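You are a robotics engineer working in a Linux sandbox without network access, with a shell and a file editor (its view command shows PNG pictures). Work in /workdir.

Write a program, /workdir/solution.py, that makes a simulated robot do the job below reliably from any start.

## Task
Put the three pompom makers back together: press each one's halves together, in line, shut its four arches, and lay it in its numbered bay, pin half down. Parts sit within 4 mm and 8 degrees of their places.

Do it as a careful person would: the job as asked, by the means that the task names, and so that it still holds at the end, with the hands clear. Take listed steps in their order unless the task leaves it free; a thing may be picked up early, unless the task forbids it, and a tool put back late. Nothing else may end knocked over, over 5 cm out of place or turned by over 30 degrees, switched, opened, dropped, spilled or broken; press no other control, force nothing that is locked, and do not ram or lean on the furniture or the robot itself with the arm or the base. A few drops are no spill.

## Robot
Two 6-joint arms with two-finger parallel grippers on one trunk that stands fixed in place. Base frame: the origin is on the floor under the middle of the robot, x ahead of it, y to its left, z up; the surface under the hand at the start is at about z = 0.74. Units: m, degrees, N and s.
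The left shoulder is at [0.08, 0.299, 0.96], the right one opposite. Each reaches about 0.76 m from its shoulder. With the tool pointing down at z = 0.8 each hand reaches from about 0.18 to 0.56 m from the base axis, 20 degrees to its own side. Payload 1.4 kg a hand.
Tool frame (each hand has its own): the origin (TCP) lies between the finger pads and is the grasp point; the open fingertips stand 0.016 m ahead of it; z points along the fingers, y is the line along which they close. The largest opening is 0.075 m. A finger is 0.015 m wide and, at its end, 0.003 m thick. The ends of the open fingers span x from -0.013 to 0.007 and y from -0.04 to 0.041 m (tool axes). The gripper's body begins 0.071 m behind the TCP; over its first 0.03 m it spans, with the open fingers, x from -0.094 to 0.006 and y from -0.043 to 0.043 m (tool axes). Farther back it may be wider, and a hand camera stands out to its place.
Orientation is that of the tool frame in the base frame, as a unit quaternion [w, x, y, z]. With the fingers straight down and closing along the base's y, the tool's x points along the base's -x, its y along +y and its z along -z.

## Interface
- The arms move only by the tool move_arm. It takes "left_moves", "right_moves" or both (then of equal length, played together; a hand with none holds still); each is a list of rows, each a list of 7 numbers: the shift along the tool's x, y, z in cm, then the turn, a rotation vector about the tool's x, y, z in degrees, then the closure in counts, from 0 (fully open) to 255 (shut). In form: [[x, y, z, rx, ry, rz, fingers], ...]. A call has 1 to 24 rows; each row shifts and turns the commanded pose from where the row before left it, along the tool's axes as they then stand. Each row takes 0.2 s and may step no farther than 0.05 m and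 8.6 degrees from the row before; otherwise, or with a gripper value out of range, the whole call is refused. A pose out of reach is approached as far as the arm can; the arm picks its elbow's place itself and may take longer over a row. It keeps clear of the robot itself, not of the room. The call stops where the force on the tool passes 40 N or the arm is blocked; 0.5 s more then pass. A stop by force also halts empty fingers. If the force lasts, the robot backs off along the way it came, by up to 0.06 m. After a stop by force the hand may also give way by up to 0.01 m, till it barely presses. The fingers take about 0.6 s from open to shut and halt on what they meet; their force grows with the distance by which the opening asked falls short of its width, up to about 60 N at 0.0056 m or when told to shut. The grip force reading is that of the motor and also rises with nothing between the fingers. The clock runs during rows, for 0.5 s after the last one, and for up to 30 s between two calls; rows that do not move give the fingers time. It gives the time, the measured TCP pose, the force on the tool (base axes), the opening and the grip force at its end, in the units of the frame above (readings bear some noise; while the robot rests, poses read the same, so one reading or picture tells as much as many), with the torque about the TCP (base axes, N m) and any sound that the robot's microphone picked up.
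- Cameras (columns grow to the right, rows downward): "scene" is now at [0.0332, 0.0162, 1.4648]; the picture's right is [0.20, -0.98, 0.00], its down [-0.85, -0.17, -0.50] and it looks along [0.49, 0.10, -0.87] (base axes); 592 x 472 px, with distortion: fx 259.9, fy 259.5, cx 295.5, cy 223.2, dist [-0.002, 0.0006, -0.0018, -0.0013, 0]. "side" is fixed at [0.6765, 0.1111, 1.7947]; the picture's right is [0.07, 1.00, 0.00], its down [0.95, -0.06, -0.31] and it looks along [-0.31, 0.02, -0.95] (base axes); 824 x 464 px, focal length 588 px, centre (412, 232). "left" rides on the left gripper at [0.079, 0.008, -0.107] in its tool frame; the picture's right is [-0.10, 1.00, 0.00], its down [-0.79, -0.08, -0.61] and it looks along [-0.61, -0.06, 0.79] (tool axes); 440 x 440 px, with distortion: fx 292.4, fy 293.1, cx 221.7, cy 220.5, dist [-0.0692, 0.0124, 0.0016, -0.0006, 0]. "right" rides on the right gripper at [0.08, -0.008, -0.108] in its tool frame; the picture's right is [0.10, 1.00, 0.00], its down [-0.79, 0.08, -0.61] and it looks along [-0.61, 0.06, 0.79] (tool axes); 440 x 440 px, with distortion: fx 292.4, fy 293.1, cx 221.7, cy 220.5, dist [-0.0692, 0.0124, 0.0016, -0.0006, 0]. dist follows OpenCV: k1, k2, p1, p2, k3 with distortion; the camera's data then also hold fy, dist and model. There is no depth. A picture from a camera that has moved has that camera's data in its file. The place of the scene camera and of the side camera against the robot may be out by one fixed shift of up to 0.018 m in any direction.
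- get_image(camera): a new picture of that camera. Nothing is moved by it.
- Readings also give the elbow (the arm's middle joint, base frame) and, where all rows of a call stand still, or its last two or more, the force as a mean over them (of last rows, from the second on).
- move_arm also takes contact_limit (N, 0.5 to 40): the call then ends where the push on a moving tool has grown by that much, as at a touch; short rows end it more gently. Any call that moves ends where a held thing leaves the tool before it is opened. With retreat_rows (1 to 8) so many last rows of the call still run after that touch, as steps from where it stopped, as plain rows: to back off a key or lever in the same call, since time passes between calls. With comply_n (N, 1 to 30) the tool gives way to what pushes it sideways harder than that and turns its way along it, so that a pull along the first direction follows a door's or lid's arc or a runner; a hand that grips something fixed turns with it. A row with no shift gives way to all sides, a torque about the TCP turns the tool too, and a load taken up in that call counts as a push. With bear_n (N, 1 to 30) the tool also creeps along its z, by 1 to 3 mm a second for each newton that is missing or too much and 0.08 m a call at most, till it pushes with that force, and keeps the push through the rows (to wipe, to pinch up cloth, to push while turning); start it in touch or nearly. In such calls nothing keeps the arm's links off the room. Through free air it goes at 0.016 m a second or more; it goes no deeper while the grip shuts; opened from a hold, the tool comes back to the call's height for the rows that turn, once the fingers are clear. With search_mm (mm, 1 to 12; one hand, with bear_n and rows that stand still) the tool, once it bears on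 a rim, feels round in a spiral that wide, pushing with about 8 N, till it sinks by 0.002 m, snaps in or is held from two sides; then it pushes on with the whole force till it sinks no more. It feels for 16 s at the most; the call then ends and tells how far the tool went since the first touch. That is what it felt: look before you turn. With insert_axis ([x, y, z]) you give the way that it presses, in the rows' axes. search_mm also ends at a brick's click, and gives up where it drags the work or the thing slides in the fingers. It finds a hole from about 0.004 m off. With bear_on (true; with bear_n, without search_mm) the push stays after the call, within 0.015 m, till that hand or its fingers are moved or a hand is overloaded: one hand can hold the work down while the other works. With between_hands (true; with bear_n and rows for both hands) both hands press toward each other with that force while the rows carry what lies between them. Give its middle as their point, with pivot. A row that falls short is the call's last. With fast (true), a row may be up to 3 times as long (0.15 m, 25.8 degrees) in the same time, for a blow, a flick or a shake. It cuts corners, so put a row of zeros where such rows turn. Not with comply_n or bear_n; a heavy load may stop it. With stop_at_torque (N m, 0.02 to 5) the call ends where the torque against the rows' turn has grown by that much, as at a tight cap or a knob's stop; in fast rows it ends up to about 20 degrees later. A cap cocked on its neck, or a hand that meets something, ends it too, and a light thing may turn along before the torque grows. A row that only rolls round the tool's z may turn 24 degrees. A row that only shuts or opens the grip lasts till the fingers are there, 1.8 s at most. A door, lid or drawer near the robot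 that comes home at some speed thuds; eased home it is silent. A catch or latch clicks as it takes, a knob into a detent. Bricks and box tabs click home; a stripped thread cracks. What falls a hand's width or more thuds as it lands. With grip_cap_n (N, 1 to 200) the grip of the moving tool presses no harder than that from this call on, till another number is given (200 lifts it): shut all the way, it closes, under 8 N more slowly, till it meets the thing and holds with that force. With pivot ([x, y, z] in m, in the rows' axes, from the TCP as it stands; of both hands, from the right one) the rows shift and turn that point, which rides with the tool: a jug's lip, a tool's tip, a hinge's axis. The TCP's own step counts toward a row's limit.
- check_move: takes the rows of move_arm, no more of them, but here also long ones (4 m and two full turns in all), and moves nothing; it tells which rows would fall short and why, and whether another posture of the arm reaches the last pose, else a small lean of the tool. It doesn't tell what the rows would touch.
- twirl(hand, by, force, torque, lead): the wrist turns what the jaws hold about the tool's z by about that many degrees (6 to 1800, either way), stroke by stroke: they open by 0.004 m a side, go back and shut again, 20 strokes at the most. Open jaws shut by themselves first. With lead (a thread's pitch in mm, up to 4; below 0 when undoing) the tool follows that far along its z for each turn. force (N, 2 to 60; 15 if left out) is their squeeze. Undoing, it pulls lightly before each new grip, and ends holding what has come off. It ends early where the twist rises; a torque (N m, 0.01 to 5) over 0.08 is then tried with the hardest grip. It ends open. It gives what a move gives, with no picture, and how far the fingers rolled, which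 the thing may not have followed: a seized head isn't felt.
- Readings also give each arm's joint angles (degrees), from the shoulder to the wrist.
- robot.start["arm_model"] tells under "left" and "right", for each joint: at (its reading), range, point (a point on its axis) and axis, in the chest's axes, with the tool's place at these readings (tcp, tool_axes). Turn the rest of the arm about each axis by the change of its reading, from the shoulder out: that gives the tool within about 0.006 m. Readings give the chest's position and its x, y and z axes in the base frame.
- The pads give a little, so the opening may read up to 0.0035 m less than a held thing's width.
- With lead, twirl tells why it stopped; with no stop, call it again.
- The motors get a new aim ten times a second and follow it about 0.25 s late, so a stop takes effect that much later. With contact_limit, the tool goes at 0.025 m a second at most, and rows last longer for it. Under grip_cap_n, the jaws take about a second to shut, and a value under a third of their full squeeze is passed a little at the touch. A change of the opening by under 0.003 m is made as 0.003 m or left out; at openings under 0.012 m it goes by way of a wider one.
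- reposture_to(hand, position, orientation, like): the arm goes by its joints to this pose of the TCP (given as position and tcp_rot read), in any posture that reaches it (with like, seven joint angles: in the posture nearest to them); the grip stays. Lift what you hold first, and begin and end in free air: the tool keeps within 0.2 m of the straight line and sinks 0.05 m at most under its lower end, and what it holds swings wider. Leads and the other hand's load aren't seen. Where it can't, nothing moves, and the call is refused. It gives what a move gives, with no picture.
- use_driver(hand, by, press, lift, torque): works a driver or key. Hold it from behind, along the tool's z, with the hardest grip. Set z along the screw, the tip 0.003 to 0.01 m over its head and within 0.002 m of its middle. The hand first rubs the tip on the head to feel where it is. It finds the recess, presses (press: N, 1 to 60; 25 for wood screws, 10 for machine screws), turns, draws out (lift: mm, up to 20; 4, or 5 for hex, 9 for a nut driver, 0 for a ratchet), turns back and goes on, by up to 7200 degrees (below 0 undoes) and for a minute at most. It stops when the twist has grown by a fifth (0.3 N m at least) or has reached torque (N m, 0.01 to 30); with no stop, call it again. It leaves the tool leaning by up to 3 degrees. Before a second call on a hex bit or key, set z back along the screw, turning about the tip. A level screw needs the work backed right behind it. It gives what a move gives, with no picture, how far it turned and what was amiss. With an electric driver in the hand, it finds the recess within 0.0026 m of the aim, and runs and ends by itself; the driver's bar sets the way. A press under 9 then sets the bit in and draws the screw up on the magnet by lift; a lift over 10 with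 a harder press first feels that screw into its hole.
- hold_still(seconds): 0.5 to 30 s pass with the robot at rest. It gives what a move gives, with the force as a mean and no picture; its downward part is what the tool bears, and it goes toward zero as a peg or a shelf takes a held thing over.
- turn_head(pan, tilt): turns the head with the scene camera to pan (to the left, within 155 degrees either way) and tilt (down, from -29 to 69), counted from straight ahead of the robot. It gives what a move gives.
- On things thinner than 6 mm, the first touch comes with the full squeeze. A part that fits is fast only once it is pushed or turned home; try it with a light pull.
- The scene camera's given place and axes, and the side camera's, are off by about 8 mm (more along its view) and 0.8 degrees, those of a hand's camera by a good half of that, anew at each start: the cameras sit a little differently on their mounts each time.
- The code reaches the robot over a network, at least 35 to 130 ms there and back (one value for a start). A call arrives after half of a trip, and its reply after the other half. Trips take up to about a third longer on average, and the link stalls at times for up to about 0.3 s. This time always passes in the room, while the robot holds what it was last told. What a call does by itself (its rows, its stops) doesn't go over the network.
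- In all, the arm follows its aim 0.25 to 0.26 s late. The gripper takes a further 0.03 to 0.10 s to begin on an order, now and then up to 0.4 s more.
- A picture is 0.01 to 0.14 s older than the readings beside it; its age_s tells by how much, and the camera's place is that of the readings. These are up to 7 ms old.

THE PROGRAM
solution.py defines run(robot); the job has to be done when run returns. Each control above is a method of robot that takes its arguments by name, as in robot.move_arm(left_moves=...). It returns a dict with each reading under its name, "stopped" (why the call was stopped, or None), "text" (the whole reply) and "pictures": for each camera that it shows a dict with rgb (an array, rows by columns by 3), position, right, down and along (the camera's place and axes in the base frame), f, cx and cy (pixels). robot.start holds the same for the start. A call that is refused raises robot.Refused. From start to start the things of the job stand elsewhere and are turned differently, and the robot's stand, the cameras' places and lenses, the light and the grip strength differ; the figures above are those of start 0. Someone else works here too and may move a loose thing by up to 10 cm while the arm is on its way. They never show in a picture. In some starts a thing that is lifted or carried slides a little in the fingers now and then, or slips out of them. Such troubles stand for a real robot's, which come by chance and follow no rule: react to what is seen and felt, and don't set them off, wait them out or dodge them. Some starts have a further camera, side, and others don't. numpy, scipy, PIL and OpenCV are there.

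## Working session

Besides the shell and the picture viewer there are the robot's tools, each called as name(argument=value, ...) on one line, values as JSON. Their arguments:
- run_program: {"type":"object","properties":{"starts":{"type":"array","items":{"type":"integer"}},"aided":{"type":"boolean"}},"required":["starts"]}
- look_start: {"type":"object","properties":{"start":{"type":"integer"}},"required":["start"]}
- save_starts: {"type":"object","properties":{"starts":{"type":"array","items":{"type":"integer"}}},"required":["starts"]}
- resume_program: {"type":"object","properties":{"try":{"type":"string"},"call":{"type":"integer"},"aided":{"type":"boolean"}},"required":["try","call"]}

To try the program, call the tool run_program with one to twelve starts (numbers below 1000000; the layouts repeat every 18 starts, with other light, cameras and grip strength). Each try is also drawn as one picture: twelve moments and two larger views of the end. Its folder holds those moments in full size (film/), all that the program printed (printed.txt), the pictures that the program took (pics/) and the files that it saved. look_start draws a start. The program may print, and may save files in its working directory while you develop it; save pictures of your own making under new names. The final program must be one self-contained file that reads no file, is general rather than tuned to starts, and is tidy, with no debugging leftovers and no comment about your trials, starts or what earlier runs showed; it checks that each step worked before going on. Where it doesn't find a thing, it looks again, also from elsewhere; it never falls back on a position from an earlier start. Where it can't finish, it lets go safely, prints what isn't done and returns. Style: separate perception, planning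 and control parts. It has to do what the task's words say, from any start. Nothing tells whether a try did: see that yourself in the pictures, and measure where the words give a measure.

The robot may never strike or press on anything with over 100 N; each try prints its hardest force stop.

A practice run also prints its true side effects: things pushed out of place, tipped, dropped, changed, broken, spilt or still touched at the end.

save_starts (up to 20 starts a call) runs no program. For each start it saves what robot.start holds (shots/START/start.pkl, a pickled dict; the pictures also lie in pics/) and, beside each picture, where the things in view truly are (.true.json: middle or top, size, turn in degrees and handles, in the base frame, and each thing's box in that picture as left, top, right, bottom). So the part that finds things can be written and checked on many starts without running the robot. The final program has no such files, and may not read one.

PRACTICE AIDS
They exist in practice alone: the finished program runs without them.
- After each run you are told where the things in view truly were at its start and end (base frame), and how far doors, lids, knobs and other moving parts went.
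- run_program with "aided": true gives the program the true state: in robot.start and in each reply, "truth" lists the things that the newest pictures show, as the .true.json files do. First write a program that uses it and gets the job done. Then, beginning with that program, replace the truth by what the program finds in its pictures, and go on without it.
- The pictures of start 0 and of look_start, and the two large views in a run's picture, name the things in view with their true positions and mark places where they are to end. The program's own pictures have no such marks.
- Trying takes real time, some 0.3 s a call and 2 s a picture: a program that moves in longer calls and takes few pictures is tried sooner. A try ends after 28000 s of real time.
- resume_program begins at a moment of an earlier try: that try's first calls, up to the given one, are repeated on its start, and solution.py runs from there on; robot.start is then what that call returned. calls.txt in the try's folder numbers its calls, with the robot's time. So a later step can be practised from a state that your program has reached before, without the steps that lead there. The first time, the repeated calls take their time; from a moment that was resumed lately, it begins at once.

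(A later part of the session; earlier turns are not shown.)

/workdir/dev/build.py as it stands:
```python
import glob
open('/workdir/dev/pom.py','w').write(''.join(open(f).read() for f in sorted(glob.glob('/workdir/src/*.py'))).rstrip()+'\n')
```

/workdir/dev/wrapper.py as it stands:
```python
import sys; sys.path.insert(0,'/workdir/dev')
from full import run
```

```bash
cd /workdir; python dev/build.py; cmp dev/pom.py tmp/sol_044.py && echo "build identical"; cp dev/wrapper.py solution.py; cat dev/dv.py | sed -n 1,120p
```

```text
build identical
"""Development helpers (not part of the solution)."""
import os,sys,pickle,time
os.environ.setdefault('OMP_NUM_THREADS','1'); os.environ.setdefault('OPENBLAS_NUM_THREADS','1')
import numpy as np, cv2
import pom
from pom import *
np.set_printoptions(precision=2, suppress=True, linewidth=170)
class Rec:
    def __init__(s,robot,verbose=False):
        s._r=robot; s.start=robot.start; s.Refused=robot.Refused; s.n=0; s.last=robot.start; s.truth={}; s.f=open('calls_full.txt','w'); s.note(robot.start)
    def note(s,rep):
        if isinstance(rep,dict):
            for t in rep.get('truth',None) or []:
                k=t['name']+(str(int(round(t['size'][0]*1000-31))) if 'half' in t['name'] else '')
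                s.truth[k]=t
    def __getattr__(s,name):
        f=getattr(s._r,name)
        def call(**kw):
            rep=f(**kw); s.n+=1; s.note(rep)
            if name!='get_image': s.last=rep
            else: s.picture=rep
            o={k:(len(v) if k.endswith('moves') else v) for k,v in kw.items()}
            txt=rep.get('text','')
            s.f.write(f"#{s.n} {name} {o} stopped={rep.get('stopped')}\n   {txt if name!='get_image' else ''}\n"); s.f.flush()
            if rep.get('stopped'): print('  !! call',s.n,'stopped:',rep['stopped'])
            return rep
        return call
def fmt(p):
    return f"({p[0,3]*1e3:.1f},{p[1,3]*1e3:.1f},{(p[2,3]-BOARD_TOP)*1e3:.1f} yaw {yaw_of(p)/DEG:.1f} tilt {min(tilt_of(p),np.pi-tilt_of(p))/DEG:.1f})"
def fd(d): return f"[{d[0]*1e3:.1f} {d[1]*1e3:.1f} {d[2]*1e3:.1f} | {d[3]/DEG:.1f} {d[4]/DEG:.1f} {d[5]/DEG:.1f}]"
def overlay(view,bodies,name):
    im=view.image.copy()*(0.6+0.4*view.usable[...,None]); im=cv2.resize(im,None,fx=2,fy=2,interpolation=cv2.INTER_CUBIC).clip(0,255)
    faces=np.concatenate([b.faces() for b in bodies]); lab=np.concatenate([b.mesh.link+10*i+1 for i,b in enumerate(bodies)])
    px,dep=view.project(faces); ok=dep.min(1)>0.02
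    ids,_=rasterise((px[ok]+0.5)*2-0.5,dep[ok],im.shape[1],im.shape[0]); L=np.r_[lab[ok],0][ids]
    e=(L!=np.roll(L,1,0))|(L!=np.roll(L,1,1)); im[e]=0.4*im[e]+0.6*np.array((255,255,0))
    cv2.imwrite(name,np.uint8(im)[::-1,::-1,::-1])
MESHES={id(part_mesh(z,k)):(z,k) for z in SIZES for k in ('pin','socket','maker')}; MESHES[id(holder_mesh())]=HOLDER
def _img(a,scale): return np.float32(a)/scale
class _P(pickle.Pickler):
    def persistent_id(s,o): return 'robot' if isinstance(o,Rec) else MESHES.get(id(o))
    def reducer_override(s,o):
        if isinstance(o,np.ndarray) and o.dtype==np.float32 and o.size>100000: return _img,(np.uint8(o+0.5),1)
        return NotImplemented
def dumps(o):
    import io; f=io.BytesIO(); _P(f).dump(o); return f.getvalue()
def loads(b,rec):
    import io
    class U(pickle.Unpickler):
        def persistent_load(s,i): return rec if i=='robot' else holder_mesh() if i==HOLDER else part_mesh(*i)
    return U(io.BytesIO(b)).load()
def load_state(path,rec):
    n,state=loads(open(path,'rb').read(),rec); rec.n=n
    return state
COL={38:'white',48:'teal',58:'blue'}
def true_half(tr,size,kind):
    lv='lower' if kind=='pin' else 'upper'; t=tr[f'{kind} half{size}']
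    pv=[tr[f'{COL[size]} {w} {lv} arch']['pivot'] for w in ('first','second')]
    c=np.mean([t['centre'][:2],pv[0][:2],pv[1][:2]],0); z=t['centre'][2]+(0.003 if kind=='pin' else -0.008)
    return np.r_[c,z],t['yaw']
def true_rel(tr,size):
    a,ya=true_half(tr,size,'pin'); b,yb=true_half(tr,size,'socket')
    return np.r_[(b-a)*1e3,(yb-ya+90)%180-90]
```

run_program(starts=[1023,1020,1041], aided=true)

```text
start 1023: the program ran to its end; ended at 907 s after 484 calls; force stops 0; side effects: none; picture: runs/046_start1023/film.png
truly, at the start (base frame, m): pin half middle [0.484, 0.021, 0.762], turned 95.0 degrees; pin half middle [0.557, 0.393, 0.762], turned 154.0 degrees; pin half middle [0.504, 0.277, 0.762], turned -161.0 degrees; socket half middle [0.54, -0.458, 0.757], turned 162.0 degrees; socket half middle [0.49, -0.221, 0.757], turned 16.0 degrees; socket half middle [0.521, -0.288, 0.757], turned 4.0 degrees; white first upper arch middle [0.488, -0.44, 0.754], turned to 166.0 degrees (shut 0.0, open 180.0); blue second upper arch middle [0.446, -0.296, 0.754], turned to 169.0 degrees (shut 0.0, open 180.0); teal first lower arch middle [0.497, 0.42, 0.76], turned to 170.0 degrees (shut 0.0, open 180.0); teal second upper arch middle [0.428, -0.241, 0.754], turned to 170.0 degrees (shut 0.0, open 180.0); blue first lower arch middle [0.433, 0.251, 0.761], turned to 168.0 degrees (shut 0.0, open 180.0); white second upper arch middle [0.593, -0.473, 0.754], turned to 171.0 degrees (shut 0.0, open 180.0); blue second lower arch middle [0.575, 0.304, 0.761], turned to 170.0 degrees (shut 0.0, open 180.0); teal second lower arch middle [0.616, 0.366, 0.76], turned to 169.0 degrees (shut 0.0, open 180.0); blue first upper arch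 middle [0.596, -0.279, 0.754], turned to 170.0 degrees (shut 0.0, open 180.0); teal first upper arch middle [0.553, -0.202, 0.754], turned to 168.0 degrees (shut 0.0, open 180.0)
truly, at the end (base frame, m): pin half middle [0.641, 0.041, 0.77], turned -180.0 degrees; pin half middle [0.64, -0.021, 0.77], turned 178.0 degrees; pin half middle [0.642, -0.096, 0.77], turned 180.0 degrees; socket half middle [0.641, 0.041, 0.782], turned -179.0 degrees; socket half middle [0.64, -0.021, 0.782], turned -1.0 degrees; socket half middle [0.642, -0.096, 0.782], turned 0.0 degrees; pompom kit box middle [0.444, -0.809, 0.758], turned 3.0 degrees
truly, parts that move: white first upper arch turns from 0 (shut) to 180 (open) degrees: 166 at the start, 0 to 166 on the way, 0 at the end; blue second upper arch turns from 0 (shut) to 180 (open) degrees: 169 at the start, -0 to 169.1 on the way, 0 at the end; teal first lower arch turns from 0 (shut) to 180 (open) degrees: 170 at the start, -0 to 170 on the way, 0 at the end; teal second upper arch turns from 0 (shut) to 180 (open) degrees: 170 at the start, -0 to 170 on the way, 0 at the end; blue first lower arch turns from 0 (shut) to 180 (open) degrees: 168 at the start, -0 to 168.1 on the way, 0 at the end; white second upper arch turns from 0 (shut) to 180 (open) degrees: 171 at the start, -0 to 171 on the way, 0 at the end; blue second lower arch turns from 0 (shut) to 180 (open) degrees: 170 at the start, -0 to 170 on the way, 0 at the end; teal second lower arch turns from 0 (shut) to 180 (open) degrees: 169 at the start, -0 to 169 on the way, -0 at the end
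#484 The 38 mm maker lies shut in its bay.
#484 The 48 mm maker lies shut in its bay.
#484 The 58 mm maker lies shut in its bay.
cpu 158 s, 484 calls, 840 s real, clock 907, rss 357 MB

start 1020: the program ran to its end; ended at 977 s after 544 calls; force stops 0; side effects: none; picture: runs/046_start1020/film.png
truly, at the start (base frame, m): pin half middle [0.465, 0.092, 0.762], turned -120.0 degrees; pin half middle [0.559, 0.472, 0.76], turned 35.0 degrees; pin half middle [0.481, 0.273, 0.762], turned -120.0 degrees; socket half middle [0.486, -0.415, 0.757], turned 22.0 degrees; socket half middle [0.464, -0.343, 0.757], turned -179.0 degrees; socket half middle [0.611, -0.244, 0.757], turned 19.0 degrees; white second upper arch middle [0.436, -0.437, 0.754], turned to 171.0 degrees (shut 0.0, open 180.0); teal first upper arch middle [0.399, -0.345, 0.754], turned to 168.0 degrees (shut 0.0, open 180.0); teal second lower arch middle [0.506, 0.434, 0.765], turned to 169.0 degrees (shut 0.0, open 180.0); blue second lower arch middle [0.516, 0.34, 0.761], turned to 170.0 degrees (shut 0.0, open 180.0); white first upper arch middle [0.537, -0.395, 0.754], turned to 166.0 degrees (shut 0.0, open 180.0); teal second upper arch middle [0.529, -0.34, 0.754], turned to 170.0 degrees (shut 0.0, open 180.0); blue first lower arch middle [0.444, 0.207, 0.761], turned to 168.0 degrees (shut 0.0, open 180.0); blue second upper arch middle [0.54, -0.27, 0.754], turned to 169.0 degrees (shut 0.0, open 180.0); pompom kit box middle [0.444, -0.759, 0.758], turned 3.0 degrees; teal first lower arch middle [0.611, 0.511, 0.751], turned to 170.0 degrees (shut 0.0, open 180.0)
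truly, at the end (base frame, m): pin half middle [0.639, 0.09, 0.77], turned 0.0 degrees; pin half middle [0.64, 0.027, 0.77], turned 0.0 degrees; pin half middle [0.64, -0.046, 0.77], turned -1.0 degrees; socket half middle [0.639, 0.09, 0.782], turned -180.0 degrees; socket half middle [0.64, 0.027, 0.782], turned -180.0 degrees; socket half middle [0.64, -0.046, 0.782], turned -1.0 degrees; pompom kit box middle [0.444, -0.759, 0.758], turned 3.0 degrees
truly, parts that move: white second upper arch turns from 0 (shut) to 180 (open) degrees: 171 at the start, -0 to 171 on the way, 0 at the end; teal first upper arch turns from 0 (shut) to 180 (open) degrees: 168 at the start, -0 to 168 on the way, 0 at the end; teal second lower arch turns from 0 (shut) to 180 (open) degrees: 169 at the start, -0 to 169 on the way, 0 at the end; blue second lower arch turns from 0 (shut) to 180 (open) degrees: 170 at the start, -0 to 170 on the way, -0 at the end; white first upper arch turns from 0 (shut) to 180 (open) degrees: 166 at the start, 0 to 166 on the way, 0 at the end; teal second upper arch turns from 0 (shut) to 180 (open) degrees: 170 at the start, -0 to 170 on the way, 0 at the end; blue first lower arch turns from 0 (shut) to 180 (open) degrees: 168 at the start, 0 to 168 on the way, -0 at the end; blue second upper arch turns from 0 (shut) to 180 (open) degrees: 169 at the start, -0 to 169 on the way, 0 at the end
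#544 The 38 mm maker lies shut in its bay.
#544 The 48 mm maker lies shut in its bay.
#544 The 58 mm maker lies shut in its bay.
cpu 177 s, 544 calls, 917 s real, clock 977, rss 353 MB

start 1041: the program ran to its end; ended at 1329 s after 685 calls; force stops 0; side effects: none; picture: runs/046_start1041/film.png
truly, at the start (base frame, m): pin half middle [0.484, 0.021, 0.762], turned 95.0 degrees; pin half middle [0.557, 0.393, 0.762], turned 154.0 degrees; pin half middle [0.504, 0.277, 0.762], turned -161.0 degrees; socket half middle [0.54, -0.458, 0.757], turned 162.0 degrees; socket half middle [0.49, -0.221, 0.757], turned 16.0 degrees; socket half middle [0.521, -0.288, 0.757], turned 4.0 degrees; blue first lower arch middle [0.433, 0.251, 0.761], turned to 168.0 degrees (shut 0.0, open 180.0); white first lower arch middle [0.478, 0.076, 0.76], turned to 172.0 degrees (shut 0.0, open 180.0); white first upper arch middle [0.488, -0.44, 0.754], turned to 166.0 degrees (shut 0.0, open 180.0); blue second upper arch middle [0.446, -0.296, 0.754], turned to 169.0 degrees (shut 0.0, open 180.0); blue second lower arch middle [0.575, 0.304, 0.761], turned to 170.0 degrees (shut 0.0, open 180.0); white second lower arch middle [0.488, -0.034, 0.76], turned to 168.0 degrees (shut 0.0, open 180.0); teal second upper arch middle [0.428, -0.241, 0.754], turned to 170.0 degrees (shut 0.0, open 180.0); teal first lower arch middle [0.497, 0.42, 0.76], turned to 170.0 degrees (shut 0.0, open 180.0); work board middle [0.536, -0.03, 0.744], turned -90.0 degrees; teal second lower arch middle [0.616, 0.366, 0.76], turned to 169.0 degrees (shut 0.0, open 180.0)
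truly, at the end (base frame, m): pin half middle [0.64, 0.041, 0.77], turned -180.0 degrees; pin half middle [0.641, -0.022, 0.77], turned 179.0 degrees; pin half middle [0.639, -0.095, 0.77], turned 179.0 degrees; socket half middle [0.64, 0.041, 0.782], turned -179.0 degrees; socket half middle [0.641, -0.022, 0.782], turned -1.0 degrees; socket half middle [0.639, -0.095, 0.782], turned -2.0 degrees; pompom kit box middle [0.444, -0.809, 0.758], turned 3.0 degrees
truly, parts that move: blue first lower arch turns from 0 (shut) to 180 (open) degrees: 168 at the start, -0 to 168 on the way, -0 at the end; white first lower arch turns from 0 (shut) to 180 (open) degrees: 172 at the start, -0 to 172 on the way, 0 at the end; white first upper arch turns from 0 (shut) to 180 (open) degrees: 166 at the start, 0 to 166 on the way, 0 at the end; blue second upper arch turns from 0 (shut) to 180 (open) degrees: 169 at the start, -0 to 169 on the way, 0 at the end; blue second lower arch turns from 0 (shut) to 180 (open) degrees: 170 at the start, -0 to 170.1 on the way, -0 at the end; white second lower arch turns from 0 (shut) to 180 (open) degrees: 168 at the start, -0 to 168 on the way, 0 at the end; teal second upper arch turns from 0 (shut) to 180 (open) degrees: 170 at the start, 0 to 170 on the way, 0 at the end; teal first lower arch turns from 0 (shut) to 180 (open) degrees: 170 at the start, -0 to 170.1 on the way, 0 at the end
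#229 Looking again, because the 38 mm maker does not go home on the holder.
#685 The 38 mm maker lies shut in its bay.
#685 The 48 mm maker lies shut in its bay.
#685 The 58 mm maker lies shut in its bay.
cpu 280 s, 685 calls, 1340 s real, clock 1329, rss 361 MB
```

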